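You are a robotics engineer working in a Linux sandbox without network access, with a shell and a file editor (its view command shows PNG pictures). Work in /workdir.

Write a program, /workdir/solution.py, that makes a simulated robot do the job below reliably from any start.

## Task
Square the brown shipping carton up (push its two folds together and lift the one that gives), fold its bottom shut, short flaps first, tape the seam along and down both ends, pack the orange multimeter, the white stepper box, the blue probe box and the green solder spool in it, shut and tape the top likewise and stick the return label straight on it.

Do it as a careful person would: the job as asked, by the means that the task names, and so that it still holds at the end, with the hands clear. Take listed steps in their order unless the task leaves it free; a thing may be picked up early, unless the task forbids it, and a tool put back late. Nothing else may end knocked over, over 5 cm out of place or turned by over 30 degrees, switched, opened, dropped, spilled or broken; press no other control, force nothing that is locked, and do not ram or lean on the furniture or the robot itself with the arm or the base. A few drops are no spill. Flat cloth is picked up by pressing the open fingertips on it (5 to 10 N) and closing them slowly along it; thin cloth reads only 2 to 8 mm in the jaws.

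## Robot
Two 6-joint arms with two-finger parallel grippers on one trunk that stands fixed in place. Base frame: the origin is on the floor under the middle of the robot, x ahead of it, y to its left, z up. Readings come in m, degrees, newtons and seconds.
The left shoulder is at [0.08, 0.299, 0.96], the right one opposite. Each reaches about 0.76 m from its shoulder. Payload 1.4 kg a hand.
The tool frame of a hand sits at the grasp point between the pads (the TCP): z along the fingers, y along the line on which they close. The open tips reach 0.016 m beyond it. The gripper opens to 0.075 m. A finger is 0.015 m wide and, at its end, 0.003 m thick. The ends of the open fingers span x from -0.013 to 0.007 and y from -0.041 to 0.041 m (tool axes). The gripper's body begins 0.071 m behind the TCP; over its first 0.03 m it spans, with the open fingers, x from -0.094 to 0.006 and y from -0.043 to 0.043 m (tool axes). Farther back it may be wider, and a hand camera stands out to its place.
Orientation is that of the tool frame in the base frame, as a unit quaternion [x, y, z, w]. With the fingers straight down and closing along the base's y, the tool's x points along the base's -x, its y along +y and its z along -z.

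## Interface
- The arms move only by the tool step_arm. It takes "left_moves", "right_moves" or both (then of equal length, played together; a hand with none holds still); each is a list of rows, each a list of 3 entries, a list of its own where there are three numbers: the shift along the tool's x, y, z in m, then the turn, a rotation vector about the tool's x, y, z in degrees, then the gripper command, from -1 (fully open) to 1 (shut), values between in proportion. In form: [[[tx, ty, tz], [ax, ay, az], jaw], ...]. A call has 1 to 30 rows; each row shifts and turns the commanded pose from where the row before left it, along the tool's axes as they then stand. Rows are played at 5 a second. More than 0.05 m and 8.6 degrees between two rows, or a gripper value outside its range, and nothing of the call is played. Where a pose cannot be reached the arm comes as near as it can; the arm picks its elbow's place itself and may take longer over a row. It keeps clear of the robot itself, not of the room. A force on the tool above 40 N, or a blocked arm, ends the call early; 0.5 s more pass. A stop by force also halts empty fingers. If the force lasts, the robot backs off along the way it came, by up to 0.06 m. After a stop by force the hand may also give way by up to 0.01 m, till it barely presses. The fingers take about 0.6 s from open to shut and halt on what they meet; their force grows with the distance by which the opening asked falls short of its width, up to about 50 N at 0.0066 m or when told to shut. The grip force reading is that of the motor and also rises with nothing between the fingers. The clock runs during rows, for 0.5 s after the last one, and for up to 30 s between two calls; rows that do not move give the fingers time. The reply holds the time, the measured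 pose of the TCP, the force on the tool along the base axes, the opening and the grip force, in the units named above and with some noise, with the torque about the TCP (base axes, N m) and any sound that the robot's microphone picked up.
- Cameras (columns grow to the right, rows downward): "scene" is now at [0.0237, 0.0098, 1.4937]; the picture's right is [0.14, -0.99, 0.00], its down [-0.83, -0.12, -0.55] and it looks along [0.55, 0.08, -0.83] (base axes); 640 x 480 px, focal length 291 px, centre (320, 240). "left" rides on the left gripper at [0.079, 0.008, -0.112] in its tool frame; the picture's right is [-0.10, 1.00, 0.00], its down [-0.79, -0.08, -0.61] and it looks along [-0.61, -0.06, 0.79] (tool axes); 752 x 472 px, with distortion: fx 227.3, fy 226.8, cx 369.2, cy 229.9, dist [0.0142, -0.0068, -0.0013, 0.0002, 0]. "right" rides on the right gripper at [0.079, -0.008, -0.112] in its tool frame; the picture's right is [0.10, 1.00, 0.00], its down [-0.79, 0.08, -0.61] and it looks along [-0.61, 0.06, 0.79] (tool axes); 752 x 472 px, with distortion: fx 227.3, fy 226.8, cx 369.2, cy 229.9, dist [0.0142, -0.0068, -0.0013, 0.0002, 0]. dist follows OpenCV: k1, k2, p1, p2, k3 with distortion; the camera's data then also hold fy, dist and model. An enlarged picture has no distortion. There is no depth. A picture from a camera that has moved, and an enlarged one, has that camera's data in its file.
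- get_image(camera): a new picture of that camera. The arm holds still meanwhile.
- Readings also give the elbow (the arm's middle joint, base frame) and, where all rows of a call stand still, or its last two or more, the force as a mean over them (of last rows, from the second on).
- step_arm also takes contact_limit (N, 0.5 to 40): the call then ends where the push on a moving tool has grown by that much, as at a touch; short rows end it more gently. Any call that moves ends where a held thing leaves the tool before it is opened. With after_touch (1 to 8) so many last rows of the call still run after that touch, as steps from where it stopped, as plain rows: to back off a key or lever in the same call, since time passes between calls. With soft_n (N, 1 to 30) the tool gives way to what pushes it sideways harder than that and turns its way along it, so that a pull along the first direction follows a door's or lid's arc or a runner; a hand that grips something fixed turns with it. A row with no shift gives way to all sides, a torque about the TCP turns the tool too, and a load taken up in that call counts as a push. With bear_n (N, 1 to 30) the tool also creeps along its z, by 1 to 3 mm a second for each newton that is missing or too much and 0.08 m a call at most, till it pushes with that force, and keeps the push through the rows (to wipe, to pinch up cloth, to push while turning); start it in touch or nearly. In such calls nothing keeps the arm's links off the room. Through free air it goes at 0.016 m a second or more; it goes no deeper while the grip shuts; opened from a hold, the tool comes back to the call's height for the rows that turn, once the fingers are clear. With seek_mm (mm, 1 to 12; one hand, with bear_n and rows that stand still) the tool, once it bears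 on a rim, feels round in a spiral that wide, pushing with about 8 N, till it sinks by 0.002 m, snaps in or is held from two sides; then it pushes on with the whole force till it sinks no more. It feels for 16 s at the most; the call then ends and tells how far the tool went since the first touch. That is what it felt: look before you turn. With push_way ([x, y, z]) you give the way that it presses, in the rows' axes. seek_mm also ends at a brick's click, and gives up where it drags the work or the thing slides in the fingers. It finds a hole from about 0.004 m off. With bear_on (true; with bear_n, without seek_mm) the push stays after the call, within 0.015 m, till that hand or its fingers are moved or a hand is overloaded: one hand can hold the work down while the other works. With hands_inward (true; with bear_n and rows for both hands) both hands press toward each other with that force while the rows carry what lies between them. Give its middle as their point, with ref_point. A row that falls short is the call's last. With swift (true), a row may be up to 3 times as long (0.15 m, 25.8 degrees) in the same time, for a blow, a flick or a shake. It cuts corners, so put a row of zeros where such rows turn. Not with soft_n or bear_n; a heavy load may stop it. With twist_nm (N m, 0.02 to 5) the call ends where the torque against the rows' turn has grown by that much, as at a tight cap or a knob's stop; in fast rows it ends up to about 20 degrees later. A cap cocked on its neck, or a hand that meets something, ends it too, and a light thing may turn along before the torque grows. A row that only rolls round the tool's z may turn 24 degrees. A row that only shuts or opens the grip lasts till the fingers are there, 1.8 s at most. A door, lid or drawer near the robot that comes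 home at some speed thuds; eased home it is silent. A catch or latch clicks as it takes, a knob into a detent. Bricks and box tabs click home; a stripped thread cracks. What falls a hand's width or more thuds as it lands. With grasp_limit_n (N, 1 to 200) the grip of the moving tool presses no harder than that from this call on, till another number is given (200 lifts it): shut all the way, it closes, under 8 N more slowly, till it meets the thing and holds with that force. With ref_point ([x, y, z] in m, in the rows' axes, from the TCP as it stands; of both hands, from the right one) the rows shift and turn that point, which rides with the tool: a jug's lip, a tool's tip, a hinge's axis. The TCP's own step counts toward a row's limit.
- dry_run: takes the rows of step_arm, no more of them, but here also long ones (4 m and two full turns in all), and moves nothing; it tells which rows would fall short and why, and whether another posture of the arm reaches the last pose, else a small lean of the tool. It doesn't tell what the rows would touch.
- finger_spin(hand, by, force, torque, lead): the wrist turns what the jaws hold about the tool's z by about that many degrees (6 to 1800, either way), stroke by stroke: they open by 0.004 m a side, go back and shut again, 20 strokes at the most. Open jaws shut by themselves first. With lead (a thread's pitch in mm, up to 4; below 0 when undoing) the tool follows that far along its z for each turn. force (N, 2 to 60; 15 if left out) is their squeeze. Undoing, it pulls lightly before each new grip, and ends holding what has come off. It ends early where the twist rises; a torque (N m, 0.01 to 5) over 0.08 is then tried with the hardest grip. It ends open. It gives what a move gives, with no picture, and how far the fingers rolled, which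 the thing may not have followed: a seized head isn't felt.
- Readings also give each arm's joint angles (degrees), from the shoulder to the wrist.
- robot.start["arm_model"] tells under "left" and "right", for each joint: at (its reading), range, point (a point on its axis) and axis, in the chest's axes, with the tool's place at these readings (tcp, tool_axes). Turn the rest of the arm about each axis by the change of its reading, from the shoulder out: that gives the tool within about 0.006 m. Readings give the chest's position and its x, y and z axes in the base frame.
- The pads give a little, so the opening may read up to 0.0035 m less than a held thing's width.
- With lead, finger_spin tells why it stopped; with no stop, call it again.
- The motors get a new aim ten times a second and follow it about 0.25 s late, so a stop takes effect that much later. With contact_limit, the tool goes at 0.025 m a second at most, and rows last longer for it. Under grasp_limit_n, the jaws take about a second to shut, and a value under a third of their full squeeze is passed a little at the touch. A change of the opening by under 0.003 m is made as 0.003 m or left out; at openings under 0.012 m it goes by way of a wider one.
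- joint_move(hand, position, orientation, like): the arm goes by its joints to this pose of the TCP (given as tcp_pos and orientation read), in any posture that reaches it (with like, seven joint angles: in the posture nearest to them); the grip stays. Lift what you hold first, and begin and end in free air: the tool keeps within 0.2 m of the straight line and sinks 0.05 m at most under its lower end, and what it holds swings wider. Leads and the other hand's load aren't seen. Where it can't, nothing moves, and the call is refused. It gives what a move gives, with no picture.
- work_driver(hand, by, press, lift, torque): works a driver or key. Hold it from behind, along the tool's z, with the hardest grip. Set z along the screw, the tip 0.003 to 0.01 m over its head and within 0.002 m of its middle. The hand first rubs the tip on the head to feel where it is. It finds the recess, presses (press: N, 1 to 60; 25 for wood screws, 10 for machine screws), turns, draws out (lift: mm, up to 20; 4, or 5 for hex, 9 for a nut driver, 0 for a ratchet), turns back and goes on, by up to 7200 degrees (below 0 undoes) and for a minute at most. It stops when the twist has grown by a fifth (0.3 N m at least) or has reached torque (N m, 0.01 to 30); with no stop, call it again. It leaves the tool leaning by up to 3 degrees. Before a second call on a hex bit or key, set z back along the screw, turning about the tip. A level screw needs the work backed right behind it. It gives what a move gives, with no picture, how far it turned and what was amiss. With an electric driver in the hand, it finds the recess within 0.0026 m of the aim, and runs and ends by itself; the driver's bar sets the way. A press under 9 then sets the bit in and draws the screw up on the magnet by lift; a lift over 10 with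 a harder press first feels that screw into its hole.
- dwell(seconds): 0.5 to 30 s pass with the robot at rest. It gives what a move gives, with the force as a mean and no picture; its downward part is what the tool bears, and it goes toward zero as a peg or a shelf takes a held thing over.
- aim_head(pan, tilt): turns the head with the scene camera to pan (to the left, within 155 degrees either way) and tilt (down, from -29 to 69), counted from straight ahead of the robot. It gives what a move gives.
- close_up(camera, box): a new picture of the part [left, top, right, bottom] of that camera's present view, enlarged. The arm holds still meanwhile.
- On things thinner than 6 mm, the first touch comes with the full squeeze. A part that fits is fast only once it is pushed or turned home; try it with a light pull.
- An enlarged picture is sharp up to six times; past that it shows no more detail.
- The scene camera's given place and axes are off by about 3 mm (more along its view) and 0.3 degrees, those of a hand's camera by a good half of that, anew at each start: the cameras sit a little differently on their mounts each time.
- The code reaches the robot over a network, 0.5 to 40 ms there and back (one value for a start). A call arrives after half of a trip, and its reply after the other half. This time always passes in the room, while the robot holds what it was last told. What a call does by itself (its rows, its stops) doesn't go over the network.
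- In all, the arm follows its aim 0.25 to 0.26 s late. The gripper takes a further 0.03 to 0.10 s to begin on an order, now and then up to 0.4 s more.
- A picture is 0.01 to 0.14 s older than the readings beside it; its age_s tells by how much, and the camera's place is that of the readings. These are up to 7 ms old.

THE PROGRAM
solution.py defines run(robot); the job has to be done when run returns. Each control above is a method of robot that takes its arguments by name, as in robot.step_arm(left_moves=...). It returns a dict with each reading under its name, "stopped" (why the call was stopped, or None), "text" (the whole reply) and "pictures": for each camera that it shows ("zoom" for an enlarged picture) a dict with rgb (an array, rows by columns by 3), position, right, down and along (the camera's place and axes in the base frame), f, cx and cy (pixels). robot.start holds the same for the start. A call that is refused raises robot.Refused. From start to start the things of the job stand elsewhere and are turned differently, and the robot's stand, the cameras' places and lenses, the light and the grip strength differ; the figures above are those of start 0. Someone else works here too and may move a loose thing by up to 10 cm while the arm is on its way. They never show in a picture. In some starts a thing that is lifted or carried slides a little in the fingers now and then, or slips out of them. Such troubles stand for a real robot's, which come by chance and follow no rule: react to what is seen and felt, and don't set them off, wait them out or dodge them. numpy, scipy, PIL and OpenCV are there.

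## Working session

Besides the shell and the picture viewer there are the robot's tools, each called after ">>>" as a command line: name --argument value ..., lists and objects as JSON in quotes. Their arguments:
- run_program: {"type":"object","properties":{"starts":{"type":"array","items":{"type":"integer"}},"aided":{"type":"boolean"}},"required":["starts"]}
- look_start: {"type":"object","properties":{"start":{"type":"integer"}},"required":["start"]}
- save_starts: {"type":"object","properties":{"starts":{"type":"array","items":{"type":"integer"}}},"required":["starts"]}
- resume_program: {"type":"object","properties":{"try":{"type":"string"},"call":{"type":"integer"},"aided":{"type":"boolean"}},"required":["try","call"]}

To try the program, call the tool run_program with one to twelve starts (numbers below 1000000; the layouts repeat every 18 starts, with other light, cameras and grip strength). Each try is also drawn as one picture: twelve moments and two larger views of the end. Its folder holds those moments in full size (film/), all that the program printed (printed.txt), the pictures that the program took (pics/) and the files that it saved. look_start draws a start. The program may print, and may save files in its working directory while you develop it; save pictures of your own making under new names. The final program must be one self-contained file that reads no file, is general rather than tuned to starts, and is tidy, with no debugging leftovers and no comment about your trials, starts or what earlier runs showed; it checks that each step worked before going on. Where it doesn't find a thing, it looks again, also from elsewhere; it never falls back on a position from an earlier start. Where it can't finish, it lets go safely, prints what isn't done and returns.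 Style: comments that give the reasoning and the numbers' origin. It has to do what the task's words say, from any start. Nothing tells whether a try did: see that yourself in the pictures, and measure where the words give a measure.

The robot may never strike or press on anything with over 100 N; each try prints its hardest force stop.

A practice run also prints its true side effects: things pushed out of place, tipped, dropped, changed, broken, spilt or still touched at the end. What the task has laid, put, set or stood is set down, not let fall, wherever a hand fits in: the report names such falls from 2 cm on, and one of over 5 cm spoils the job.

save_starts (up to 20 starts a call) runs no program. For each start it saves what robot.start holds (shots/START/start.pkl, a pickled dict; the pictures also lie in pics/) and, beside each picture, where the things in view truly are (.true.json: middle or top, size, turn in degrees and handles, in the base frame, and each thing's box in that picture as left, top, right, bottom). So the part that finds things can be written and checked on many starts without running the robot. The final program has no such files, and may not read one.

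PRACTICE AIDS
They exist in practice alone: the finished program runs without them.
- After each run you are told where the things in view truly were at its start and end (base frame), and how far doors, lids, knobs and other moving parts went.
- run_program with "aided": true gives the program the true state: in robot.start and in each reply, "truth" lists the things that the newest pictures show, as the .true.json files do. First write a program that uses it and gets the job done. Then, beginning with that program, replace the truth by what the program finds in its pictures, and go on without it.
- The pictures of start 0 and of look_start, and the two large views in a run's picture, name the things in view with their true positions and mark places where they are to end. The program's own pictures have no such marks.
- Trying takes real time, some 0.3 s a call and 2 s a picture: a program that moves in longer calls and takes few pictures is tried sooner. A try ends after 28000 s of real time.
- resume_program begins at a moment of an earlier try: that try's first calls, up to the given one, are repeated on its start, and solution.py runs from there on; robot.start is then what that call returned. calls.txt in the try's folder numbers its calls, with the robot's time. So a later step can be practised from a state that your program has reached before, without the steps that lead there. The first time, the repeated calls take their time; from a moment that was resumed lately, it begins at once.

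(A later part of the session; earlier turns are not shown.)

```bash
cd /workdir && cat src/kin.py src/rig.py
```

```text
from copy import copy
from dataclasses import dataclass, replace
from functools import cache, cached_property, partial
from itertools import product

import cv2
import numpy as np
from scipy.spatial.distance import cdist
from scipy.spatial.transform import Rotation

AHEAD, LEFT, UP = np.eye(3)
SIDE = {"left": 1.0, "right": -1.0}


def vec(*values):
    return np.array(values, float)


def unit(v):
    return np.asarray(v, float) / np.linalg.norm(v)


def rot(axis, degrees):
    return cv2.Rodrigues(unit(axis) * np.radians(degrees))[0]


def rotvec(R):
    return np.degrees(Rotation.from_matrix(R).as_rotvec())


def wrap(angle, period=360.0):
    return (angle + period / 2) % period - period / 2


def pose(p=(0, 0, 0), R=None):
    T = np.eye(4)
    T[:3, 3] = p
    if R is not None:
        T[:3, :3] = R
    return T


def inv(T):
    return pose(-T[:3, :3].T @ T[:3, 3], T[:3, :3].T)


def apply(T, points):
    return np.asarray(points, float) @ T[:3, :3].T + T[:3, 3]


def shifted(T, shift):
    return pose(shift) @ T


def axes(z, x):
    """Tool axes with the fingers along z and the camera's side (+x) as near to x as may be."""
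    z = unit(z)
    x = unit(np.asarray(x, float) - z * (z @ np.asarray(x, float)))
    return np.column_stack([x, np.cross(z, x), z])


def blend(A, B, s):
    turn = Rotation.from_matrix(A[:3, :3].T @ B[:3, :3]).as_rotvec()
    return pose(A[:3, 3] + s * (B[:3, 3] - A[:3, 3]), A[:3, :3] @ Rotation.from_rotvec(turn * s).as_matrix())


# Link lengths and joint ranges, read from robot.start["arm_model"] (the same for both arms).
UPPER_ARM, FOREARM, FOREARM_RISE, WRIST_LINK, HAND, HAND_OFFSET = 0.264, 0.245, 0.060, 0.074, 0.1663, 0.044
SHOULDER_Z, YAW_AXIS_X, YAW_AXIS_Y, SHOULDER_AHEAD = 0.96, 0.06, 0.30, 0.02
JOINT_LOW = vec(-148, -88, 2, -88, 2, -118)
JOINT_HIGH = vec(173, 118, 175, 88, 178, 118)


def links(hand, q):
    """Frames of the six joints (each after its turn) and of the tool, for joint angles q."""
    s = SIDE[hand]
    steps = [((YAW_AXIS_X, s * YAW_AXIS_Y, SHOULDER_Z), (0, 0, -s), q[0]),
             ((SHOULDER_AHEAD, 0, 0), (0, 1, 0), q[1]),
             ((0, 0, UPPER_ARM), (0, 1, 0), q[2] - 90),
             ((FOREARM, 0, FOREARM_RISE), (0, 1, 0), q[3]),
             ((WRIST_LINK, 0, 0), (0, 0, s), q[4] - 90),
             ((0, 0, 0), (-s, 0, 0), q[5])]
    T, frames = np.eye(4), []
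    for offset, axis, angle in steps:
        T = T @ pose(offset, rot(axis, angle))
        frames.append(T)
    frames.append(T @ pose((HAND, 0, -HAND_OFFSET), axes((1, 0, 0), (0, 0, -1))))
    return frames


def solve_joints(hand, T):
    """Joint angles (elbow up) for a tool pose, and their least distance from a limit in degrees."""
    s = SIDE[hand]
    R = T[:3, :3]
    wrist = apply(T, (-HAND_OFFSET, 0, -HAND)) - vec(YAW_AXIS_X, s * YAW_AXIS_Y, SHOULDER_Z)
    yaw = np.degrees(np.arctan2(wrist[1], wrist[0]))
    back = rot(UP, -yaw)
    z = back @ R[:, 2]
    pitch = np.degrees(np.arctan2(-z[2], z[0]))
    pitch += 360 * (pitch < -120)
    swing = np.degrees(np.arcsin(np.clip(z[1], -1, 1)))
    x = (rot((0, 1, 0), pitch) @ rot(UP, swing)).T @ back @ R[:, 0]
    roll = np.degrees(np.arctan2(x[1], -x[2]))
    ahead = np.hypot(*wrist[:2]) - SHOULDER_AHEAD - WRIST_LINK * np.cos(np.radians(pitch))
    above = wrist[2] + WRIST_LINK * np.sin(np.radians(pitch))
    fore, reach = np.hypot(FOREARM, FOREARM_RISE), np.hypot(ahead, above)
    cos_elbow = (reach ** 2 - UPPER_ARM ** 2 - fore ** 2) / (2 * UPPER_ARM * fore)
    bend = np.arccos(np.clip(cos_elbow, -1, 1))
    q2 = np.degrees(np.arctan2(ahead, above) - np.arctan2(fore * np.sin(bend), UPPER_ARM + fore * np.cos(bend)))
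    q3 = np.degrees(bend + np.arctan2(FOREARM_RISE, FOREARM))
    q = vec(-s * yaw, q2, q3, pitch - q2 - q3 + 90, 90 + s * swing, -s * roll)
    stretch = np.degrees(bend) - 15 if cos_elbow < 1 else -15 - 1000 * (reach - UPPER_ARM - fore)
    return q, min(np.min(q - JOINT_LOW), np.min(JOINT_HIGH - q), stretch)


def joint_torques(hand, q, point, force):
    """The torque at each joint (N m) that makes the tool exert a force at a point given in the tool frame."""
    frames, s = links(hand, q), SIDE[hand]
    at = apply(frames[-1], point)
    own_axes = ((0, 0, -s), (0, 1, 0), (0, 1, 0), (0, 1, 0), (0, 0, s), (-s, 0, 0))
    return np.array([(T[:3, :3] @ axis) @ np.cross(at - T[:3, 3], force) for T, axis in zip(frames, own_axes)])
from kin import *

HANDS = ("left", "right")
OPEN, SHUT = -1.0, 1.0
MAX_OPENING = 0.075
TABLE = 0.74

# Joint friction leaves each motor this many degrees short of its command; the gears' play loses a little more.
DEAD_BAND = vec(0.5, 1.5, 1.0, 1.35, 0.9, 0.8)
SAG = vec(0, -0.25, -0.2, 0, 0, 0)
STIFFNESS = np.radians(vec(80, 80, 80, 10, 10, 10))  # N m per degree
PLAY = vec(0.2, 0.07, 0.03, 0.05, 0.08, 0.06)
TIP = vec(0, 0, 0.016)
NO_PUSH = np.zeros(3)


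def jaw_for(width):
    return float(np.clip(1 - 2 * width / MAX_OPENING, -1, 1))


class Failed(Exception):
    """A step that cannot be finished."""


def need(condition, otherwise):
    if not condition:
        raise Failed(otherwise)


class Camera:
    """A picture with its pinhole model (the lens distortion is taken out)."""

    def __init__(self, picture):
        self.rgb = np.ascontiguousarray(picture["rgb"])
        self.K = np.array([[picture["f"], 0, picture["cx"] - 0.5], [0, picture.get("fy", picture["f"]), picture["cy"] - 0.5], [0, 0, 1.0]])
        if picture.get("dist") is not None and np.any(picture["dist"]):
            self.rgb = cv2.undistort(self.rgb, self.K, np.asarray(picture["dist"], float))
        R = np.column_stack([picture["right"], picture["down"], picture["along"]])
        self.T = pose(picture["position"], Rotation.from_matrix(R).as_matrix())

    def project(self, points):
        c = apply(inv(self.T), points) @ self.K.T
        return c[..., :2] / np.maximum(c[..., 2:], 1e-6)

    def own_rays(self, pixels):
        pixels = np.asarray(pixels, float)
        rays = np.concatenate([pixels, np.ones(pixels.shape[:-1] + (1,))], -1) @ np.linalg.inv(self.K).T
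        return rays / np.linalg.norm(rays, axis=-1, keepdims=True)

    def rays(self, pixels):
        return self.own_rays(pixels) @ self.T[:3, :3].T

    def on_plane(self, pixels, point, normal=UP):
        rays = self.rays(pixels)
        return self.T[:3, 3] + rays * (((np.asarray(point) - self.T[:3, 3]) @ normal) / (rays @ normal))[..., None]

    def at_height(self, pixels, z):
        return self.on_plane(pixels, (0, 0, z))


def small_pose(x):
    """A pose from a shift (m) and a rotation vector (degrees)."""
    return pose(x[:3], Rotation.from_rotvec(np.radians(x[3:6])).as_matrix())


class Arm:
    """One arm: its errors (found by calibrate) and what it was last told."""

    def __init__(self, hand, aim):
        self.hand = hand
        self.zero, self.base, self.mount = np.zeros(6), np.zeros(3), np.eye(4)
        self.aim, self.goal, self.jaw = aim, aim, OPEN
        self.heading, self.trim = np.zeros(6), np.zeros(6)
        self.push, self.push_at, self.weight_at, self.bend = NO_PUSH, TIP, TIP, np.zeros(6)
        self.empty()

    def empty(self):
        self.held, self.grasp, self.load, self.weight = None, None, np.zeros((0, 4)), 0.0

    def hold(self, name, blocks, grasp):
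        """Note a carried thing: its blocks, and the tool's pose, both in the thing's own frame."""
        self.held, self.grasp, self.load = name, grasp, np.vstack([block.balls(grasp) for block in blocks])

    def true_pose(self, q, heading):
        return pose(self.base) @ links(self.hand, q + self.zero - PLAY * heading)[-1]

    def joints_for(self, T):
        return solve_joints(self.hand, pose(-self.base) @ T)[0] - self.zero

    def margin(self, T):
        """Degrees that the tightest joint has to spare at this true pose."""
        q, spare = solve_joints(self.hand, pose(-self.base) @ T)
        q = q - self.zero
        return min(spare + 6, np.min(q - JOINT_LOW), np.min(JOINT_HIGH - q))

    def eased(self, T):
        """The pose itself if it is in reach, or else pitched about the fingertips by as little as will do."""
        if self.margin(T) > 0:
            return T
        tip = apply(T, TIP)
        across = np.cross(UP, tip - vec(YAW_AXIS_X, SIDE[self.hand] * YAW_AXIS_Y, 0))
        pitched = (pose(tip, rot(across, angle)) @ pose(-tip) @ T for angle in sorted(range(-40, 41), key=abs))
        return next((P for P in pitched if self.margin(P) > 0), T)

    def command_for(self, T, push):
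        """The pose to command so that the tool comes to rest at T: each joint is led by its dead band."""
        T = self.eased(T)
        q = self.joints_for(T)
        change = q - self.joints_for(self.goal)
        self.heading = np.clip(self.heading + change / 0.15, -1, 1)
        self.trim = self.trim * np.exp(-np.abs(change).max() / 30)
        self.goal, self.push = T, push
        torque = joint_torques(self.hand, q, self.push_at, self.push) + joint_torques(self.hand, q, self.weight_at, self.weight * UP)
        self.bend = torque / STIFFNESS
        q = q + (DEAD_BAND + PLAY) * self.heading + SAG + self.bend + self.trim
        return links(self.hand, np.clip(q, JOINT_LOW + 0.5, JOINT_HIGH - 0.5))[-1]


class Rig:
    """The robot, moved and read in true base-frame poses."""

    def __init__(self, robot):
        self.robot, self.reply = robot, robot.start
        self.arm = {h: Arm(h, self.read(h)) for h in HANDS}
        self.head_mount, self.offset = np.eye(4), np.zeros(3)
        self.world, self.gun_home = {}, None

    def read(self, hand):
        return pose(self.reply[hand + "_tcp_pos"], Rotation.from_quat(self.reply[hand + "_orientation"]).as_matrix())

    def joints(self, hand):
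        return np.array(self.reply[hand + "_joint angles"])[[0, 1, 3, 4, 5, 6]]

    def lag(self, hand):
        return solve_joints(hand, self.arm[hand].aim)[0] - self.joints(hand)

    def at(self, hand):
        """Where the tool truly is."""
        q = solve_joints(hand, self.read(hand))[0]
        return self.arm[hand].true_pose((q + self.joints(hand)) / 2, np.tanh(2 * self.lag(hand) / DEAD_BAND))

    def goal(self, hand):
        return self.arm[hand].goal

    def miss(self, hand):
        """How far the point that does the pushing is from where it should be."""
        return apply(self.at(hand), self.arm[hand].push_at) - apply(self.goal(hand), self.arm[hand].push_at)

    def force(self, hand):
        return np.array(self.reply.get(hand + "_mean force", self.reply[hand + "_wrist_force"]))

    def width(self, hand):
        return self.reply[hand + "_width"]

    def is_free(self, hand):
        """It neither pinches nor presses anything."""
        arm = self.arm[hand]
        return not arm.push.any() and (arm.held or arm.jaw < SHUT or self.width(hand) < 0.001)

    def move(self, paths, jaws=None, speed=0.03, turn=6.0, push=None, may_stop=False):
        """Move each hand straight through its poses (equally many), speed metres and turn degrees a row at most,
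        while the force that it exerts changes to push."""
        paths = {h: [p] if np.ndim(p) == 2 else list(p) for h, p in paths.items()}
        for h, jaw in (jaws or {}).items():
            self.arm[h].jaw = jaw
        fine, shares = self.subdivide({h: [self.goal(h)] + paths[h] for h in paths}, speed, turn)
        aims = {}
        for h in paths:
            arm, count = self.arm[h], len(paths[h])
            wanted = np.asarray((push or {}).get(h, arm.push), float)
            pushes = np.linspace(arm.push, wanted, count + 1) if wanted.ndim == 1 else np.vstack([arm.push, wanted])
            pushes = np.column_stack([np.interp(shares, range(count + 1), part) for part in pushes.T])
            aims[h] = [arm.aim] + [arm.command_for(T, force) for T, force in zip(fine[h], pushes)]
        rows = self.subdivide(aims, 0.049, 8.4)[0]
        for first in range(0, len(next(iter(rows.values()))), 30):
            moves = {}
            for h in rows:
                arm = self.arm[h]
                moves[h + "_moves"] = []
                for T in rows[h][first:first + 30]:
                    step, arm.aim = inv(arm.aim) @ T, T
                    moves[h + "_moves"].append([step[:3, 3].tolist(), rotvec(step[:3, :3]).tolist(), arm.jaw])
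            self.reply = self.robot.step_arm(**moves)
            if self.reply["stopped"]:
                for h in rows:
                    self.restart(h)
                need(may_stop, self.reply["stopped"])
                return False
            for h in rows:
                if h + " hand out of reach" in self.reply["text"]:
                    self.go_to_aim(h)
        return True

    @staticmethod
    def subdivide(paths, speed, turn):
        fine, shares = {h: [] for h in paths}, []
        for k in range(1, len(next(iter(paths.values())))):
            gaps = [inv(path[k - 1]) @ path[k] for path in paths.values()]
            count = max(max(np.linalg.norm(g[:3, 3]) / speed, np.linalg.norm(rotvec(g[:3, :3])) / turn) for g in gaps)
            count = max(1, int(np.ceil(count - 1e-6)))
            for h, path in paths.items():
                fine[h] += [blend(path[k - 1], path[k], (i + 1) / count) for i in range(count)]
            shares += [k - 1 + (i + 1) / count for i in range(count)]
        return fine, shares

    def restart(self, hand):
        """After a stop the robot goes on from where the tool stands."""
        arm = self.arm[hand]
        arm.aim = self.read(hand)
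        arm.goal, arm.heading, arm.trim, arm.push = self.at(hand), np.zeros(6), np.zeros(6), np.zeros(3)

    def reach(self, paths, jaws=None, within=0.0015, **options):
        """Move as above, ease to a halt, and trim the commands until the tools stand at their goals."""
        paths = {h: [self.goal(h)] + ([p] if np.ndim(p) == 2 else list(p)) for h, p in paths.items()}
        length = max(max(np.linalg.norm(p[-1][:3, 3] - p[-2][:3, 3]) for p in paths.values()), 1e-6)
        ease = [1 - left / length for left in (0.025, 0.01, 0.003) if left < 0.8 * length] + [1, 1]
        self.move({h: p[1:-1] + [blend(p[-2], p[-1], s) for s in ease] for h, p in paths.items()}, jaws, **options)
        self.settle(*paths, within=within)

    def settle(self, *hands, within=0.0015, tries=3):
        for _ in range(tries):
            off = [h for h in hands if np.linalg.norm(self.at(h)[:3, 3] - self.goal(h)[:3, 3]) > within]
            if not off:
                break
            for h in off:
                arm = self.arm[h]
                miss = arm.joints_for(arm.goal) - arm.joints_for(self.at(h))
                # A joint that has to go on gets its miss added; one that has to turn back first crosses its dead band.
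                lag, far = self.lag(h) - SAG - arm.bend, np.abs(miss) > 0.1
                onward = lag * np.sign(miss) > 0.6 * DEAD_BAND
                change = np.where(far, np.where(onward, miss, miss + 0.9 * DEAD_BAND * np.sign(miss) - lag), 0)
                heading = np.where(far, np.sign(miss), arm.heading)
                arm.trim = np.clip(arm.trim + change - (DEAD_BAND + PLAY) * (heading - arm.heading), -3, 3)
                arm.heading = heading
            self.move({h: [self.goal(h)] * 3 for h in off})

    def swing(self, hand, T):
        """A long way through free air, by the joints."""
        arm = self.arm[hand]
        arm.trim = np.zeros(6)
        arm.aim = arm.command_for(T, np.zeros(3))
        self.go_to_aim(hand)

    def go_to_aim(self, hand):
        """Rows are relative, so one that falls short spoils all later ones until the pose is given outright."""
        aim = self.arm[hand].aim
        self.reply = self.robot.joint_move(hand=hand, position=aim[:3, 3].tolist(), orientation=Rotation.from_matrix(aim[:3, :3]).as_quat().tolist(),
                                           like=np.insert(solve_joints(hand, aim)[0], 2, 0.0).tolist())
        if self.reply["stopped"]:
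            self.restart(hand)
            raise Failed(self.reply["stopped"])

    def shift_frame(self, shift):
        """Count all places from now on as this much farther along the base's axes."""
        self.offset = self.offset + shift
        for arm in self.arm.values():
            arm.base, arm.goal = arm.base + shift, pose(shift) @ arm.goal

    def press(self, pushes, rows=3, **options):
        """Stay in place and change the forces that the hands exert."""
        return self.move({h: [self.goal(h)] * rows for h in pushes}, push=pushes, **options)

    def shut(self, hand):
        """Shut the jaws (they take up to 1.1 s) and give the width of what they hold."""
        self.move({hand: [self.goal(hand)] * 6}, {hand: SHUT})
        return self.width(hand)

    def open(self, hand, width):
        """Open the jaws; the first call may end early as the held thing leaves them."""
        for may_stop in (True, False):
            if self.move({hand: [self.goal(hand)] * 3}, {hand: jaw_for(width)}, may_stop=may_stop):
                break
        self.arm[hand].empty()

    def look(self, name, box=None):
        """A picture, or an enlarged part of it, with the camera's true pose."""
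        if box is None:
            cam = Camera(self.robot.get_image(camera=name)["pictures"][name])
        else:
            cam = Camera(self.robot.close_up(camera=name, box=[int(round(v)) for v in box])["pictures"]["zoom"])
        if name == "scene":
            cam.T = pose(self.offset) @ cam.T @ self.head_mount
        else:
            cam.T = self.at(name) @ inv(self.read(name)) @ cam.T @ self.arm[name].mount
        return cam


def tool(tip, along, camera_side=(-1, 0, -1), lead=0.016):
    """The tool pose that puts the fingertips (lead beyond the TCP) at tip, pointing along."""
    R = axes(along, camera_side)
    return pose(np.asarray(tip, float) - lead * R[:, 2], R)
```

```bash
cd /workdir && cat src/body.py src/carton.py src/things.py src/route.py
```

```text
from rig import *

# One finger's outline in the tool frame, measured in side views of the hand: x, z and the thickness there.
FINGER = np.array([(0.005, 0.016, 0.003), (-0.008, 0.016, 0.003), (-0.03, -0.008, 0.008), (-0.06, -0.04, 0.018), (-0.095, -0.056, 0.022),
                   (-0.095, -0.071, 0.022), (0.005, -0.071, 0.022), (0.005, -0.053, 0.022), (0.005, -0.005, 0.007), (0.005, 0.016, 0.003)])


def beads(points, radius, gap):
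    """Balls (x, y, z, radius) strung along a line of points."""
    points = np.asarray(points, float)
    centres = np.vstack([np.linspace(a, b, 2 + int(np.linalg.norm(b - a) / gap)) for a, b in zip(points, points[1:])])
    return np.column_stack([centres, np.full(len(centres), radius)])


@cache
def hand_balls(hand, width):
    """The gripper as balls in the tool frame: fingers, plate, motor and camera."""
    parts = []
    for side in (1, -1):
        for out in (0, 1):
            parts.append(beads([(x, side * (width / 2 + out * thick), z) for x, z, thick in FINGER], 0.0, 0.012))
    parts.append(beads([(-0.087, -0.036, -0.079), (-0.002, -0.036, -0.079), (-0.002, 0.036, -0.079), (-0.087, 0.036, -0.079), (-0.087, -0.036, -0.079)], 0.008, 0.012))
    parts.append(beads([(-0.044, 0, -0.1), (-0.044, 0, -0.175)], 0.033, 0.02))
    parts.append(beads([(-0.07, 0, -0.098), (-0.082, 0, -0.098)], 0.018, 0.02))
    parts.append(beads([(-0.01, 0, -0.124), (0.07, 0.008 * SIDE[hand], -0.124)], 0.005, 0.012))
    parts.append([(0.081, 0.008 * SIDE[hand], -0.121, 0.016)])
    return np.vstack(parts)


def arm_balls(hand, T, own):
    """The whole arm as balls in the base frame, with the tool, whose own balls are given, at T."""
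    frames = links(hand, solve_joints(hand, T)[0])
    own = np.column_stack([apply(T, own[:, :3]), own[:, 3]])
    wrist_motor = apply(frames[3], [(WRIST_LINK, 0, 0.04), (WRIST_LINK, 0, 0.07)])
    elbow, wrist = frames[2][:3, 3], frames[3][:3, 3]
    return np.vstack([own, beads(wrist_motor, 0.031, 0.03), beads([apply(frames[2], (0.04, 0, FOREARM_RISE)), wrist], 0.04, 0.03),
                      beads([frames[1][:3, 3], elbow], 0.045, 0.04)])


class Block:
    """A box, its upright edges rounded if need be (as far as to a cylinder)."""

    def __init__(self, name, T, size, rounding=0.0):
        self.name, self.T, self.half, self.rounding = name, T, np.asarray(size, float) / 2, rounding
        reach = np.abs(T[:3, :3]) @ self.half
        self.low, self.high = T[:3, 3] - reach, T[:3, 3] + reach

    @cached_property
    def corners(self):
        turn = np.radians(np.arange(0, 360, 15) + 7.5) if self.rounding else np.radians((45, 135, 225, 315))
        round_ = np.column_stack([np.cos(turn), np.sin(turn)])
        flat = np.sign(round_) * (self.half[:2] - self.rounding) + self.rounding * round_
        return apply(self.T, np.column_stack([np.tile(flat, (2, 1)), np.repeat((-self.half[2], self.half[2]), len(flat))]))

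    def balls(self, T):
        """Its upright edges, as balls in the frame T."""
        return np.column_stack([apply(inv(T), self.corners), np.zeros(len(self.corners))])

    def distance(self, balls):
        d = np.abs(apply(inv(self.T), balls[:, :3])) - self.half
        flat = d[:, :2] + self.rounding
        d = np.column_stack([np.linalg.norm(np.maximum(flat, 0), axis=1) + np.minimum(flat.max(1), 0) - self.rounding, d[:, 2]])
        return np.linalg.norm(np.maximum(d, 0), axis=1) + np.minimum(d.max(1), 0) - balls[:, 3]


def clearance(balls, blocks, far=0.06):
    """The least gap between the balls and the blocks; gaps beyond far all count as that."""
    low, high = (balls[:, :3] - balls[:, 3:]).min(0) - far, (balls[:, :3] + balls[:, 3:]).max(0) + far
    return min([far] + [block.distance(balls).min() for block in blocks if (block.high > low).all() and (block.low < high).all()])
from body import *

# The carton, measured to the middle of its card: half length, half width, wall height, flap length, card thickness.
HALF_L, HALF_W, WALL, FLAP, CARD = 0.1115, 0.0768, 0.091, 0.076, 0.0035
# The short flaps hinge one card lower than the long ones.
SHORT_DROP = 0.004
# Each wall and its flap are named by where they stand; this is the way out of the carton there.
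OUT = {"far": AHEAD, "near": -AHEAD, "left": LEFT, "right": -LEFT}


@dataclass
class Carton:
    """The carton as a tube that may shear. Its frame T lies in the middle of the rim that is being worked on, with y
    along the seam and z out of that end: upwards, or towards the robot while it lies on its near wall."""
    x: float
    y: float
    yaw: float
    skew: float = 0.0  # degrees from square; below 0 the far wall stands to the right of the near one
    lying: bool = False
    under: float = 0.0  # the flaps of the other end; a flap is at 0 in line with its wall and at 90 when shut
    far: float = 0.0
    near: float = 0.0
    left: float = 0.0
    right: float = 0.0
    colour, turns = "card", 180

    @property
    def T(self):
        if self.lying:
            height = CARD / 2 + HALF_W * np.cos(np.radians(self.skew))
            return pose((self.x, self.y, TABLE + height), rot(UP, self.yaw) @ rot(LEFT, -90)) @ pose(WALL / 2 * UP)
        return pose((self.x, self.y, TABLE + WALL + (CARD / 2 if self.under else FLAP)), rot(UP, self.yaw))

    def way(self, x=0.0, y=0.0, z=0.0):
        return self.T[:3, :3] @ vec(x, y, z)

    def flap(self, name, angle=0.0):
        """A frame in the middle of the hinge with z along the flap, in the carton's own axes where the flap is upright."""
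        shear, out = rot(UP, self.skew), OUT[name]
        hinge = pose(HALF_W * shear @ out) if out[0] else pose(HALF_L * out - SHORT_DROP * UP, shear)
        return self.T @ hinge @ pose(R=rot(np.cross(out, UP), angle))

    def on_flap(self, name, angle, r, off=0.0, along=0.0):
        """The point r from the hinge, off the flap's middle plane outwards, and along the hinge from its middle."""
        return apply(self.flap(name, angle), r * UP + off * OUT[name] + along * np.abs(np.cross(UP, OUT[name])))

    def blocks(self):
        blocks = []
        for name, out in OUT.items():
            flat = vec(CARD, 2 * HALF_L, 0) if out[0] else vec(2 * HALF_W, CARD, 0)
            drop, slots = (0.0, -0.009 * LEFT) if out[0] else (SHORT_DROP, -0.009 * AHEAD)
            lower_hinge = self.flap(name) @ pose((2 * drop - WALL) * UP, rot(np.cross(out, UP), 180 - self.under))
            blocks += [Block(name + " wall", self.flap(name) @ pose((drop - WALL / 2) * UP), flat + (WALL - 2 * drop) * UP),
                       Block(name + " flap", self.flap(name, getattr(self, name)) @ pose(FLAP / 2 * UP), flat + slots + FLAP * UP),
                       Block(name + " lower flap", lower_hinge @ pose(FLAP / 2 * UP), flat + slots + FLAP * UP)]
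        return blocks

    def marks(self):
        return [(block, 1) for block in self.blocks()]


def leaning(frame, tip, toward_y, toward_x=0.0, roll=0.0, own=TIP):
    """A hand over tip (a base-frame point) with its jaws along the frame's x and its camera towards y, then rolled and leant."""
    R = frame[:3, :3] @ rot(LEFT, toward_x) @ rot(AHEAD, -toward_y) @ axes(-UP, LEFT) @ rot(UP, roll)
    return pose(np.asarray(tip, float) - R @ own, R)
from carton import *

# Sizes in m, measured on the things: the first is the one that the jaws span.
ITEMS = {"multimeter": (0.056, 0.11, 0.031), "stepper box": (0.052, 0.052, 0.038), "probe box": (0.04, 0.07, 0.024), "spool": (0.052, 0.052, 0.028)}
LABEL_LENGTH, LABEL_WIDTH, FEEDER_HEIGHT = 0.114, 0.076, 0.075
# The tape gun's frame is in the middle of its handle: x towards the roller, z along the roller's axis.
HANDLE_WIDTH, ROLLER, ROLLER_RADIUS = 0.022, vec(0.229, -0.033, 0), 0.012
ROLL, ROLL_RADIUS = vec(0.123, 0.027, 0), 0.054


def patch(T, height, length, width, rounding=0.0):
    return Block("patch", T @ pose(height * UP), (length, width, 0), rounding)


class Fixed:
    def __init__(self, *blocks):
        self.parts = list(blocks)

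    def blocks(self):
        return self.parts


@dataclass
class Loose:
    """A thing that lies on the table. Its marks, painted in their order, show where it has its colour (1) or not (0)."""
    x: float
    y: float
    yaw: float
    height = 0.0

    @property
    def T(self):
        return pose((self.x, self.y, TABLE + self.height), rot(UP, self.yaw))


@dataclass
class Item(Loose):
    name: str = ""
    size: tuple = ()

    def blocks(self):
        return [Block(self.name, self.T @ pose(self.size[2] / 2 * UP), self.size, self.size[0] / 2 * (self.name == "spool"))]

    @property
    def colour(self):
        return {"multimeter": "orange", "stepper box": "white", "probe box": "blue", "spool": "green"}[self.name]

    @property
    def turns(self):
        """It looks the same when turned by this much."""
        return {"multimeter": 180, "stepper box": 90, "probe box": 180, "spool": 0}[self.name]

    def marks(self):
        T, (length, width, height) = self.T, self.size
        if self.name == "multimeter":
            return [(Block("case", T @ pose(0.0135 * UP), (length, width, 0.023), 0.005), 1), (patch(T, 0.027, 0.047, 0.101), 0)]
        if self.name == "probe box":
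            return [(self.blocks()[0], 1), (patch(T, height, 0.034, 0.042), 0)]
        if self.name == "spool":
            return [(patch(T, 0.002, length, width, length / 2), 1), (Block("wire", T @ pose(height / 2 * UP), (0.045, 0.045, 0.024), 0.0225), 0),
                    (patch(T, height, length, width, length / 2), 1), (patch(T, height, 0.034, 0.034, 0.017), 0)]
        return [(patch(T, height, length, width), 1)]


class Feeder(Loose):
    """Its frame is in the middle of the label, with x away from the end that juts out."""
    height, colour, turns = FEEDER_HEIGHT, "white", 180

    def marks(self):
        return [(patch(self.T, 0, LABEL_LENGTH, LABEL_WIDTH), 1)]

    def blocks(self):
        return [Block("label", self.T, (LABEL_LENGTH, LABEL_WIDTH, 0.001)),
                Block("feeder", self.T @ pose((0.026, 0, -FEEDER_HEIGHT / 2)), (0.118, 0.12, FEEDER_HEIGHT), 0.006)]


def gun_blocks(T):
    return [Block("roll", T @ pose(ROLL), (2 * ROLL_RADIUS, 2 * ROLL_RADIUS, 0.054), ROLL_RADIUS),
            Block("handle", T, (0.125, HANDLE_WIDTH, 0.028)), Block("head", T @ pose((0.21, -0.02, 0)), (0.07, 0.05, 0.056))]


def gun_marks(T):
    roll, handle, _ = gun_blocks(T)
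    return [(handle, 1), (roll, 0), (patch(roll.T, 0.025, 0.073, 0.073, 0.0365), 1)]


class Gun(Loose):
    """It lies on the flat of its roll."""
    height, colour, turns = 0.031, "blue", 360

    def marks(self):
        return gun_marks(self.T)

    def blocks(self):
        return gun_blocks(self.T)


class Leaflet(Loose):
    """A board that leans back by 28 degrees; its frame is in the middle of its foot."""
    colour, turns = "foot", 360

    def blocks(self):
        return [Block("leaflet", self.T @ pose(R=rot(LEFT, 28)) @ pose((0.002, 0, 0.15)), (0.004, 0.42, 0.3)), Block("prop", self.T @ pose((0.1, 0, 0.01)), (0.19, 0.42, 0.02))]

    def marks(self):
        return [(patch(self.T, 0, 0.012, 0.42), 1)]


def apart(thing, blocks):
    """The gap between a thing and the nearest of the blocks, from the corners of either."""
    def corners(blocks):
        return np.pad(np.vstack([block.corners for block in blocks]), ((0, 0), (0, 1)))

    own = thing.blocks()
    return min(clearance(corners(own), blocks), clearance(corners(blocks), own))


def on_top(world, *skip):
    """The blocks of all that stands on the table."""
    return [block for name, thing in world.items() if name not in ("table", "trunk") + skip for block in thing.blocks()]
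from things import *


def other(hand):
    return "left" if hand == "right" else "right"


class Room:
    """What one arm, and the thing in its hand, has to keep clear of just now."""

    def __init__(self, rig, hand, width=None, skip=()):
        self.hand, self.arm = hand, rig.arm[hand]
        self.own = np.vstack([hand_balls(hand, rig.width(hand) if width is None else width), self.arm.load])
        self.blocks = [block for name, thing in rig.world.items() if name not in skip for block in thing.blocks()]
        second = other(hand)
        self.second = arm_balls(second, rig.goal(second), np.vstack([hand_balls(second, rig.width(second)), rig.arm[second].load]))

    def gap(self, T):
        balls = arm_balls(self.hand, T, self.own)
        apart = cdist(balls[:, :3], self.second[:, :3]) - balls[:, 3:] - self.second[:, 3]
        return min(clearance(balls, self.blocks), apart.min())


def joint_path(arm, postures):
    """Tool poses along straight lines in joint space, about 0.025 m or 5 degrees apart."""
    path = []
    for a, b in zip(postures, postures[1:]):
        count = 1 + int(np.max(np.abs(b - a) / (3, 3, 3, 5, 5, 6)))
        path += [arm.true_pose(q, 0) for q in np.linspace(a, b, count + 1)[1:]]
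    return path


def travel(rig, hand, T, jaw=None, speed=0.045, wanted=0.035):
    """A long way through free air. Tipping the whole arm back about its shoulder lifts the hand over what is in the
    way, and drawing the elbow in takes it round; both are used as little as will do."""
    arm = rig.arm[hand]
    T = arm.eased(T)
    need(arm.margin(T) > -2, "a pose is out of the %s arm's reach" % hand)
    room = Room(rig, hand)
    start, end = arm.joints_for(arm.goal), arm.joints_for(T)
    ends = room.gap(arm.goal), room.gap(T)
    best = (-np.inf, None)
    for first, last, drawn_in in sorted(product((0, 8, 18, 30), (0, 8, 18, 30), (0, 30)), key=sum):
        vias = [np.clip(q + vec(0, -back - drawn_in, drawn_in, 0, 0, 0), JOINT_LOW + 3, JOINT_HIGH - 3) for q, back in ((start, first), (end, last))]
        path = joint_path(arm, [start, *vias, end])
        score = np.inf
        for P in path:
            # Near either end the gap need only grow with the distance from that end.
            due = min(wanted, *(gap - 0.003 + 0.3 * np.linalg.norm(P[:3, 3] - E[:3, 3]) for gap, E in zip(ends, (arm.goal, T))))
            score = min(score, room.gap(P) - due)
            if score < best[0]:
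                break
        if score > best[0]:
            best = (score, path)
        if score >= 0:
            break
    need(best[0] > -0.02, "the %s arm finds no free way" % hand)
    rig.move({hand: best[1]}, None if jaw is None else {hand: jaw}, speed=speed, turn=speed * 180, push={hand: NO_PUSH})


def parked(hand):
    """High and to the side, out of the head camera's view of the table."""
    return pose((0.24, SIDE[hand] * 0.56, 1.06), axes((0.3, SIDE[hand] * 0.3, -1), (-1, 0, 0)))


def park(rig, *hands):
    for hand in hands:
        if not np.allclose(rig.goal(hand), parked(hand), atol=0.01):
            travel(rig, hand, parked(hand))


def best_way(rig, ways, width=0.0, skip=(), enough=(12, 0.012)):
    """Of the ways (cost, hand, poses, result), the one that best keeps the joints off their limits and the arm off
    other things: a degree or a millimetre short of enough counts as one unit of cost. None if there is none."""
    rooms = {hand: Room(rig, hand, width, skip) for hand in HANDS}
    best = (np.inf, None)
    for cost, hand, poses, result in sorted(ways, key=lambda way: way[0]):
        if cost >= best[0]:
            break
        margin = min(rig.arm[hand].margin(T) for T in poses)
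        cost += max(0, enough[0] - margin)
        if margin > 0 and cost < best[0]:
            gap = min(rooms[hand].gap(T) for T in poses)
            cost += 1000 * max(0, enough[1] - gap)
            if gap > 0.002 and cost < best[0]:
                best = (cost, result)
    return best[1]
```

```bash
cd /workdir && cat src/sight.py src/find.py
```

```text
from calib import *


def grown(mask, pixels):
    return cv2.dilate(mask.astype(np.uint8), cv2.getStructuringElement(cv2.MORPH_ELLIPSE, (2 * pixels + 1,) * 2)) > 0


def closed(image, pixels):
    return cv2.morphologyEx(image.astype(np.float32), cv2.MORPH_CLOSE, np.ones((2 * pixels + 1,) * 2, np.uint8))


def outline(cam, points):
    return cv2.convexHull(np.round(16 * np.clip(cam.project(points), -5000, 5000)).astype(np.int32))


def painted(cam, marks):
    mask = np.zeros(cam.rgb.shape[:2], np.uint8)
    for block, value in marks:
        cv2.fillConvexPoly(mask, outline(cam, block.corners), value, cv2.LINE_8, 4)
    return mask > 0


def drawn(cam, thing):
    """Where the thing shows its colour; the slots between the carton's flaps are filled in."""
    mask = painted(cam, thing.marks())
    return closed(mask, 7) > 0 if thing.colour == "card" else mask


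def in_view(rig, cam):
    """The pixels that no arm, and nothing in a hand, hides."""
    mask = np.ones(cam.rgb.shape[:2], np.uint8)
    for hand in HANDS:
        T, width, load = rig.at(hand), rig.width(hand), rig.arm[hand].load
        balls = arm_balls(hand, T, hand_balls(hand, width))
        depth = apply(inv(cam.T), balls[:, :3])[:, 2]
        shown = (depth > 0.1) & (np.linalg.norm(cam.T[:3, 3] - T[:3, 3]) > 0.15)
        for centre, radius in zip(cam.project(balls[shown, :3]), (cam.K[0, 0] * (balls[:, 3] + 0.012) / depth)[shown]):
            cv2.circle(mask, tuple(np.round(centre).astype(int).tolist()), int(radius), 0, -1)
        fingers = [[(x + grow, side * (width / 2 + out), z + abs(grow)) for x, z, thick in FINGER for out in (-0.002, thick + 0.003) for grow in (-0.002, 0.002)] for side in (1, -1)]
        plate = list(product((-0.096, 0.008), (-0.046, 0.046), (-0.066, -0.09)))
        for part in fingers + [plate] + [load[:, :3]] * bool(len(load)):
            if apply(inv(cam.T) @ T, part)[:, 2].min() > 0.01:
                cv2.fillConvexPoly(mask, outline(cam, apply(T, part)), 0, cv2.LINE_8, 4)
    return mask > 0


def look_at(rig, point, half):
    """An enlarged head-camera picture that reaches about half metres above and below the point."""
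    cam = rig.overview
    height, width = cam.rgb.shape[:2]
    reach = min(height / 2, cam.K[0, 0] * half / apply(inv(cam.T), point)[2]) * vec(width / height, 1)
    centre = np.clip(cam.project(point), reach, vec(width, height) - reach)
    return rig.look("scene", np.r_[centre - reach, centre + reach])


def carried_over(image, source, cam):
    """An image of one camera as another one in the same place sees it."""
    H = cam.K @ cam.T[:3, :3].T @ source.T[:3, :3] @ np.linalg.inv(source.K)
    return cv2.warpPerspective(image.astype(np.float32), H, cam.rgb.shape[1::-1])


def top_view(cam, centre, half, scale):
    """The picture as if the camera looked straight down, scale metres to a pixel at centre: a thing then keeps its
    size and shape wherever it lies. half is the reach along x and y."""
    view = copy(cam)
    view.T = pose(cam.T[:3, 3], np.column_stack([-LEFT, -AHEAD, -UP]))
    view.K = np.diag([(cam.T[2, 3] - centre[2]) / scale] * 2 + [1.0])
    size = np.round(2 * np.broadcast_to(half, 2)[::-1] / scale).astype(int)
    view.K[:2, 2] = size / 2 - view.project(centre)
    view.rgb = np.empty((size[1], size[0], 3))
    view.rgb = carried_over(cam.rgb, cam, view)
    return view


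def tint(rig, cam, colour, scale):
    """How much of the colour each pixel has: about 0 for the bare table and 1 for a thing of that colour."""
    red, green, blue = np.moveaxis(cv2.GaussianBlur(cam.rgb.astype(np.float32), (0, 0), 1.0) / rig.grey.astype(np.float32), -1, 0)
    total = red + green + blue + 0.15
    if colour == "white":
        return closed(np.minimum(np.minimum(red, green), blue), max(2, round(0.003 / scale))) - 1
    if colour == "foot":
        # The leaflet may stand in shade, but it always is about half again as light as the table just before it.
        rows = round(0.006 / scale)
        return np.clip(2.5 * np.log(np.roll(blue + 0.05, rows, 0) / np.roll(blue + 0.05, -rows, 0)), 0, 1)
    if colour == "card":
        # The card's dark cut edges have no colour of their own.
        card = red - blue > 0.125 * total
        return closed(card | (grown(card, 10) & (total < 0.72 * closed(total, 5))), 7)
    return np.clip({"orange": (red - blue) / 0.45, "blue": (blue - red) / 0.3, "green": (green - np.maximum(red, blue)) / 0.15}[colour] / total, 0, 1.2)


def search(view, tinted, known, guess, yaws, allowed):
    """The place and turn at which the thing's picture correlates best with the known pixels of a top view.
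    allowed(x, y) tells where its frame may be."""
    anchor = np.round(view.project(guess.T[:3, 3])).astype(int)
    pixels = np.dstack(np.meshgrid(*map(np.arange, tinted.shape[::-1])))
    shifts = view.at_height(pixels, guess.T[2, 3]) - view.at_height(anchor, guess.T[2, 3])
    possible = allowed(guess.x + shifts[..., 0], guess.y + shifts[..., 1])
    weight = known.astype(np.float32)
    best = (-np.inf, guess)
    for yaw in yaws:
        shape = drawn(view, replace(guess, yaw=yaw))
        # The thing itself and a rim round it, a fifth as wide as it is.
        around = grown(closed(shape, 25) > 0, int(np.clip(0.2 * np.sqrt(shape.sum()), 5, 12)))
        around[anchor[1], anchor[0]] = True
        left, top, width, height = cv2.boundingRect(around.astype(np.uint8))

        def summed(image, kernel):
            kernel = kernel[top:top + height, left:left + width].astype(np.float32)
            return cv2.filter2D(image, -1, kernel, anchor=(int(anchor[0] - left), int(anchor[1] - top)), borderType=cv2.BORDER_CONSTANT)

        count = summed(weight, around) + 1
        share, mean = summed(weight, shape) / count, summed(weight * tinted, around) / count
        # The small constants keep a faint pattern, or a few pixels of one, from scoring well.
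        spread = np.maximum(summed(weight * tinted ** 2, around) / count - mean ** 2, 0) + 0.02
        score = (summed(weight * tinted, shape) / count - share * mean) / np.sqrt(spread * (np.abs(share * (1 - share)) + 0.01))
        score = np.where(possible, score * np.abs(count / around.sum()) ** 0.3, -1)
        at = np.unravel_index(score.argmax(), score.shape)
        if score[at] > best[0]:
            best = (score[at], replace(guess, x=guess.x + shifts[at][0], y=guess.y + shifts[at][1], yaw=float(yaw)))
    return best[1]


def fit(cam, seen, known, guess, steps, blurs):
    """Change the guess's fields (by about their steps at a time) until its picture covers the seen pixels."""
    size = (seen.shape[1] // 2, seen.shape[0] // 2)

    def soft(mask, blur):
        return cv2.GaussianBlur(cv2.resize((mask * known).astype(np.float32), size, interpolation=cv2.INTER_AREA), (0, 0), blur / 2).ravel()

    def model(x):
        return replace(guess, **{name: getattr(guess, name) + step * value for (name, step), value in zip(steps.items(), x)})

    x = np.zeros(len(steps))
    for blur in blurs:
        target = soft(seen, blur)
        for _ in range(6):
            present = soft(drawn(cam, model(x)), blur)
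            slope = np.array([soft(drawn(cam, model(x + e)), blur) - present for e in np.eye(len(x))])
            normal = slope @ slope.T
            change = np.linalg.solve(normal + (0.002 * normal.max() + 1e-6) * np.eye(len(x)), slope @ (target - present))
            x += np.clip(change, -blur, blur)
            if np.abs(change).max() < 0.03 * blur:
                break
    return model(x)


def rims(shape, band):
    """The pixels about band inside an outline, and those as far outside."""
    depth = cv2.distanceTransform(np.uint8(shape), cv2.DIST_L2, 3) - cv2.distanceTransform(np.uint8(~shape), cv2.DIST_L2, 3)
    return [np.abs(depth - side * band) < band / 2 for side in (1, -1)]


def agreement(shape, seen, known, band):
    """The share of the inner rim that is seen, less that of the outer rim; 0 if most of the outline is hidden."""
    inside, outside = rims(shape, band)
    if min((inside & known).sum() / (inside.sum() + 1), (outside & known).sum() / (outside.sum() + 1)) < 0.25:
        return 0.0
    return float(seen[inside & known].mean() - seen[outside & known].mean())
from sight import *

# Someone may move a thing by 0.1 m.
MOVED_BY = 0.125
PLACE = dict(x=0.002, y=0.002, yaw=1.5)
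# An outline that is rightly fitted agrees to 0.7 or more, a wrong one to 0.3 or less.
GOOD_MATCH = 0.55


def hidden_by_others(rig, view, name):
    return painted(view, [(block, 1) for thing in ("carton", "gun") if thing != name and thing in rig.world for block in rig.world[thing].blocks()])


def spot(rig, cam, name, guess, half, allowed, turn=180):
    """Look for a thing in a picture, within half (along x and y) of the guess and turned by up to turn from it.
    Gives it with the agreement of its outline."""
    free = in_view(rig, cam)

    def prepared(thing, half, scale):
        top = max(block.corners[:, 2].max() for block, _ in thing.marks())
        view = top_view(cam, (thing.x, thing.y, min(top, TABLE + FEEDER_HEIGHT)), half, scale)
        known = carried_over(free, cam, view) > 0.99
        return view, tint(rig, view, thing.colour, scale), ~grown(~known | hidden_by_others(rig, view, name), 3)

    reach = 0.02 + max(np.linalg.norm(block.corners[:, :2] - (guess.x, guess.y), axis=1).max() for block, _ in guess.marks())
    turn = min(turn, guess.turns / 2)
    thing = search(*prepared(guess, np.add(half, reach), 0.002), guess, guess.yaw + np.unique(np.linspace(-turn, turn, 1 + 2 * max(6, int(turn / 9)))), allowed)
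    view, tinted, known = prepared(thing, reach, 0.0008)
    shape = drawn(view, thing)
    known &= grown(shape, 14)
    inside, outside = [tinted[part & known] for part in (shape, ~shape)]
    if min(len(inside), len(outside)) < 100 or np.median(inside) - np.median(outside) < 0.2:
        return thing, 0.0
    seen = tinted > (np.median(inside) + np.median(outside)) / 2
    thing = fit(view, seen, known, thing, PLACE, (8, 4, 2))
    return thing, agreement(drawn(view, thing), seen, known, 6 if name == "carton" else 3)


def near(thing):
    return lambda x, y: np.hypot(x - thing.x, y - thing.y) < MOVED_BY


def on_table(rig, x, y, margin=0.0):
    return (x > rig.table_edge + margin) & (x < 0.8) & (y > rig.table_sides[0] + margin) & (y < rig.table_sides[1] - margin)


def same_place(a, b, within=0.012):
    return np.hypot(a.x - b.x, a.y - b.y) < within and abs(a.yaw - b.yaw) < 6


def survey_table(rig):
    """The table's colour and its edges, from the head camera's whole view."""
    view = top_view(rig.overview, (0.45, 0, TABLE), (0.3, 0.75), 0.002)
    x, y = [view.at_height(np.outer(np.arange(count), way), TABLE)[:, axis] for axis, count, way in ((0, len(view.rgb), (0, 1)), (1, view.rgb.shape[1], (1, 0)))]
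    # The bluer half of what lies before the robot is nearly all table.
    pixels = view.rgb[(x > 0.38) & (x < 0.62)][:, np.abs(y - 0.04) < 0.42].reshape(-1, 3)
    blueness = pixels[:, 2] / (pixels.sum(1) + 1)
    rig.grey = np.median(pixels[blueness > np.median(blueness)], axis=0)
    light = np.minimum((view.rgb / rig.grey).min(-1), 0.7)
    # The floor before the table is dark, and so are the gaps between it and the benches on either side.
    across = np.median(light[:, np.abs(y) < 0.4], axis=1)
    rig.table_edge = x[3:-3][np.argmax((across[:-6] - across[6:]) * (x[3:-3] < 0.45))]
    along = np.percentile(light[(x > rig.table_edge + 0.02) & (x < rig.table_edge + 0.35)], 75, axis=0)[None]
    gap = (closed(along, 8) - along)[0]
    rig.table_sides = [y[np.argmax(gap * (np.abs(side * y - 0.48) < 0.16))] for side in (-1, 1)]
    # The benches hold other work, up to 0.075 m high and from 0.03 m beyond the table.
    benches = [Block("bench", pose((0.7, edge + side * 0.23, TABLE)), (0.8, 0.4, 0.15)) for side, edge in zip((-1, 1), rig.table_sides)]
    rig.world.update(table=Fixed(Block("table", pose((0.7, 0, TABLE - 0.05)), (0.9, 3.0, 0.1))), benches=Fixed(*benches),
                     trunk=Fixed(Block("arms' plate", pose((0, 0, 0.8)), (0.33, 0.76, 0.19))))


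def see_again(rig, name, cam=None):
    """Look for a thing round where it was. Tells whether it is there."""
    guess = rig.world[name]
    cam = cam or look_at(rig, guess.T[:3, 3], 0.26 if name == "gun" else 0.18)
    thing, agrees = spot(rig, cam, name, guess, MOVED_BY, near(guess), 45 if name in ("gun", "feeder") else 180)
    if agrees > GOOD_MATCH:
        rig.world[name] = thing
    return agrees > GOOD_MATCH


def views_of_table(rig):
    """Pictures of the whole table, each with the point that it looks at: from the head, then from the hands."""
    for y in (0.36, -0.34, 0.02):
        yield vec(0.5, y, TABLE), look_at(rig, vec(0.48, y, TABLE), 0.28)
    for hand, y in product(HANDS, (0.36, 0.12)):
        if rig.arm[hand].held is None:
            travel(rig, hand, pose((0.36, SIDE[hand] * y, 1.05), axes((0.9, 0, -1), UP)), OPEN)
            yield vec(0.5, SIDE[hand] * y, TABLE), rig.look(hand)
            park(rig, hand)


def find_anywhere(rig, name, guess, allowed, turn=180):
    best = (GOOD_MATCH, None)
    for count, (centre, cam) in enumerate(views_of_table(rig)):
        thing, agrees = spot(rig, cam, name, replace(guess, x=centre[0], y=centre[1]), 0.27, allowed, turn)
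        best = max(best, (agrees, thing), key=lambda pair: pair[0])
        if best[1] and count >= 2:
            park(rig, *HANDS)
            rig.world[name] = best[1]
            return best[1]
    raise Failed("the %s is not to be seen" % name)


def find(rig, name):
    """A loose thing's place from the head camera: where it was last, or else anywhere on the table."""
    if name not in rig.world or not see_again(rig, name):
        park(rig, *HANDS)
        rig.world.pop(name, None)
        guess = Item(0, 0, 0, name, ITEMS[name]) if name in ITEMS else {"gun": Gun, "feeder": Feeder}[name](0, 0, 0)
        find_anywhere(rig, name, guess, lambda x, y: on_table(rig, x, y, -0.02))
    return rig.world[name]


def look_round(rig):
    """Bring the places of the loose things up to date, as far as they are in view."""
    for side in (1, -1):
        names = [name for name in (*ITEMS, "gun", "feeder") if name in rig.world and side * rig.world[name].y > 0]
        if names:
            cam = look_at(rig, vec(0.48, side * 0.35, TABLE), 0.28)
            for name in names:
                see_again(rig, name, cam)


def come_over(rig, hand, name, above, width):
    """Bring the open hand to the pose above(thing) and look again from there, since the thing may have been moved."""
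    rig.arm[hand].push_at, unseen = TIP, None
    for _ in range(4):
        thing = rig.world[name]
        travel(rig, hand, above(thing), jaw_for(width))
        rig.settle(hand)
        # The hand's camera sees the label at too flat an angle to measure it well.
        if name == "feeder" and see_again(rig, name) or see_again(rig, name, rig.look(hand)):
            if same_place(thing, rig.world[name]):
                return rig.world[name]
        elif unseen and same_place(thing, unseen):
            return thing
        else:
            unseen = thing
            park(rig, hand)
            find(rig, name)
    raise Failed("the %s does not stay in its place" % name)


def carton_picture(rig, box, half):
    """A picture round the carton, its card pixels, and those pixels that can tell anything about it."""
    cam = look_at(rig, box.T[:3, 3] - box.way(z=WALL / 2), half)
    alike = [(block, 1) for name in ("gun", "multimeter") if name in rig.world for block in rig.world[name].blocks()]
    known = in_view(rig, cam) & ~grown(painted(cam, alike), 6) & (carried_over(rig.drawings, rig.overview, cam) < 0.3)
    return cam, tint(rig, cam, "card", None) > 0, known


def fit_carton(picture, guess, loose=(), widely=False):
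    cam, seen, known = picture
    if widely:
        view = top_view(cam, guess.T[:3, 3], 0.36, 0.0025)
        guess = search(view, carried_over(seen, cam, view), carried_over(known, cam, view) > 0.99, guess, guess.yaw + np.arange(-30, 31, 10), near(guess))
    box = fit(cam, seen, known, guess, dict(x=0.002, y=0.002, yaw=1.0) | dict.fromkeys(loose, 2.0), (16, 8, 4, 2))
    return agreement(drawn(cam, box), seen, known, 5), box


def see_carton(rig, *loose, otherwise=None):
    """Measure the carton's place and the named other fields; it may be lying as otherwise says instead."""
    guesses = [rig.world["carton"]] + [otherwise] * bool(otherwise)
    for widely, enough in ((False, 0.8), (True, 0.7), (True, 0.55)):
        picture = carton_picture(rig, guesses[0], 0.3 if widely else 0.19)
        agrees, box = max((fit_carton(picture, guess, loose, wide) for guess in guesses for wide in {False, widely}), key=lambda pair: pair[0])
        if agrees > enough:
            rig.world["carton"] = fit_carton(carton_picture(rig, box, 0.19), box, loose)[1] if widely else box
            return rig.world["carton"]
        if widely:
            park(rig, *[hand for hand in HANDS if rig.is_free(hand)])
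    raise Failed("the carton is not to be seen as it should be")


def carton_moved(rig):
    """With hands hovering over it, only a clearly better fit elsewhere counts."""
    box = rig.world["carton"]
    picture = cam, seen, known = carton_picture(rig, box, 0.26)
    agrees = agreement(drawn(cam, box), seen, known, 5)
    if agrees > 0.65:
        return False
    better, moved = fit_carton(picture, box, widely=True)
    if better < max(0.65, agrees + 0.2) or same_place(box, moved, 0.008):
        return False
    rig.world["carton"] = moved
    return True
```

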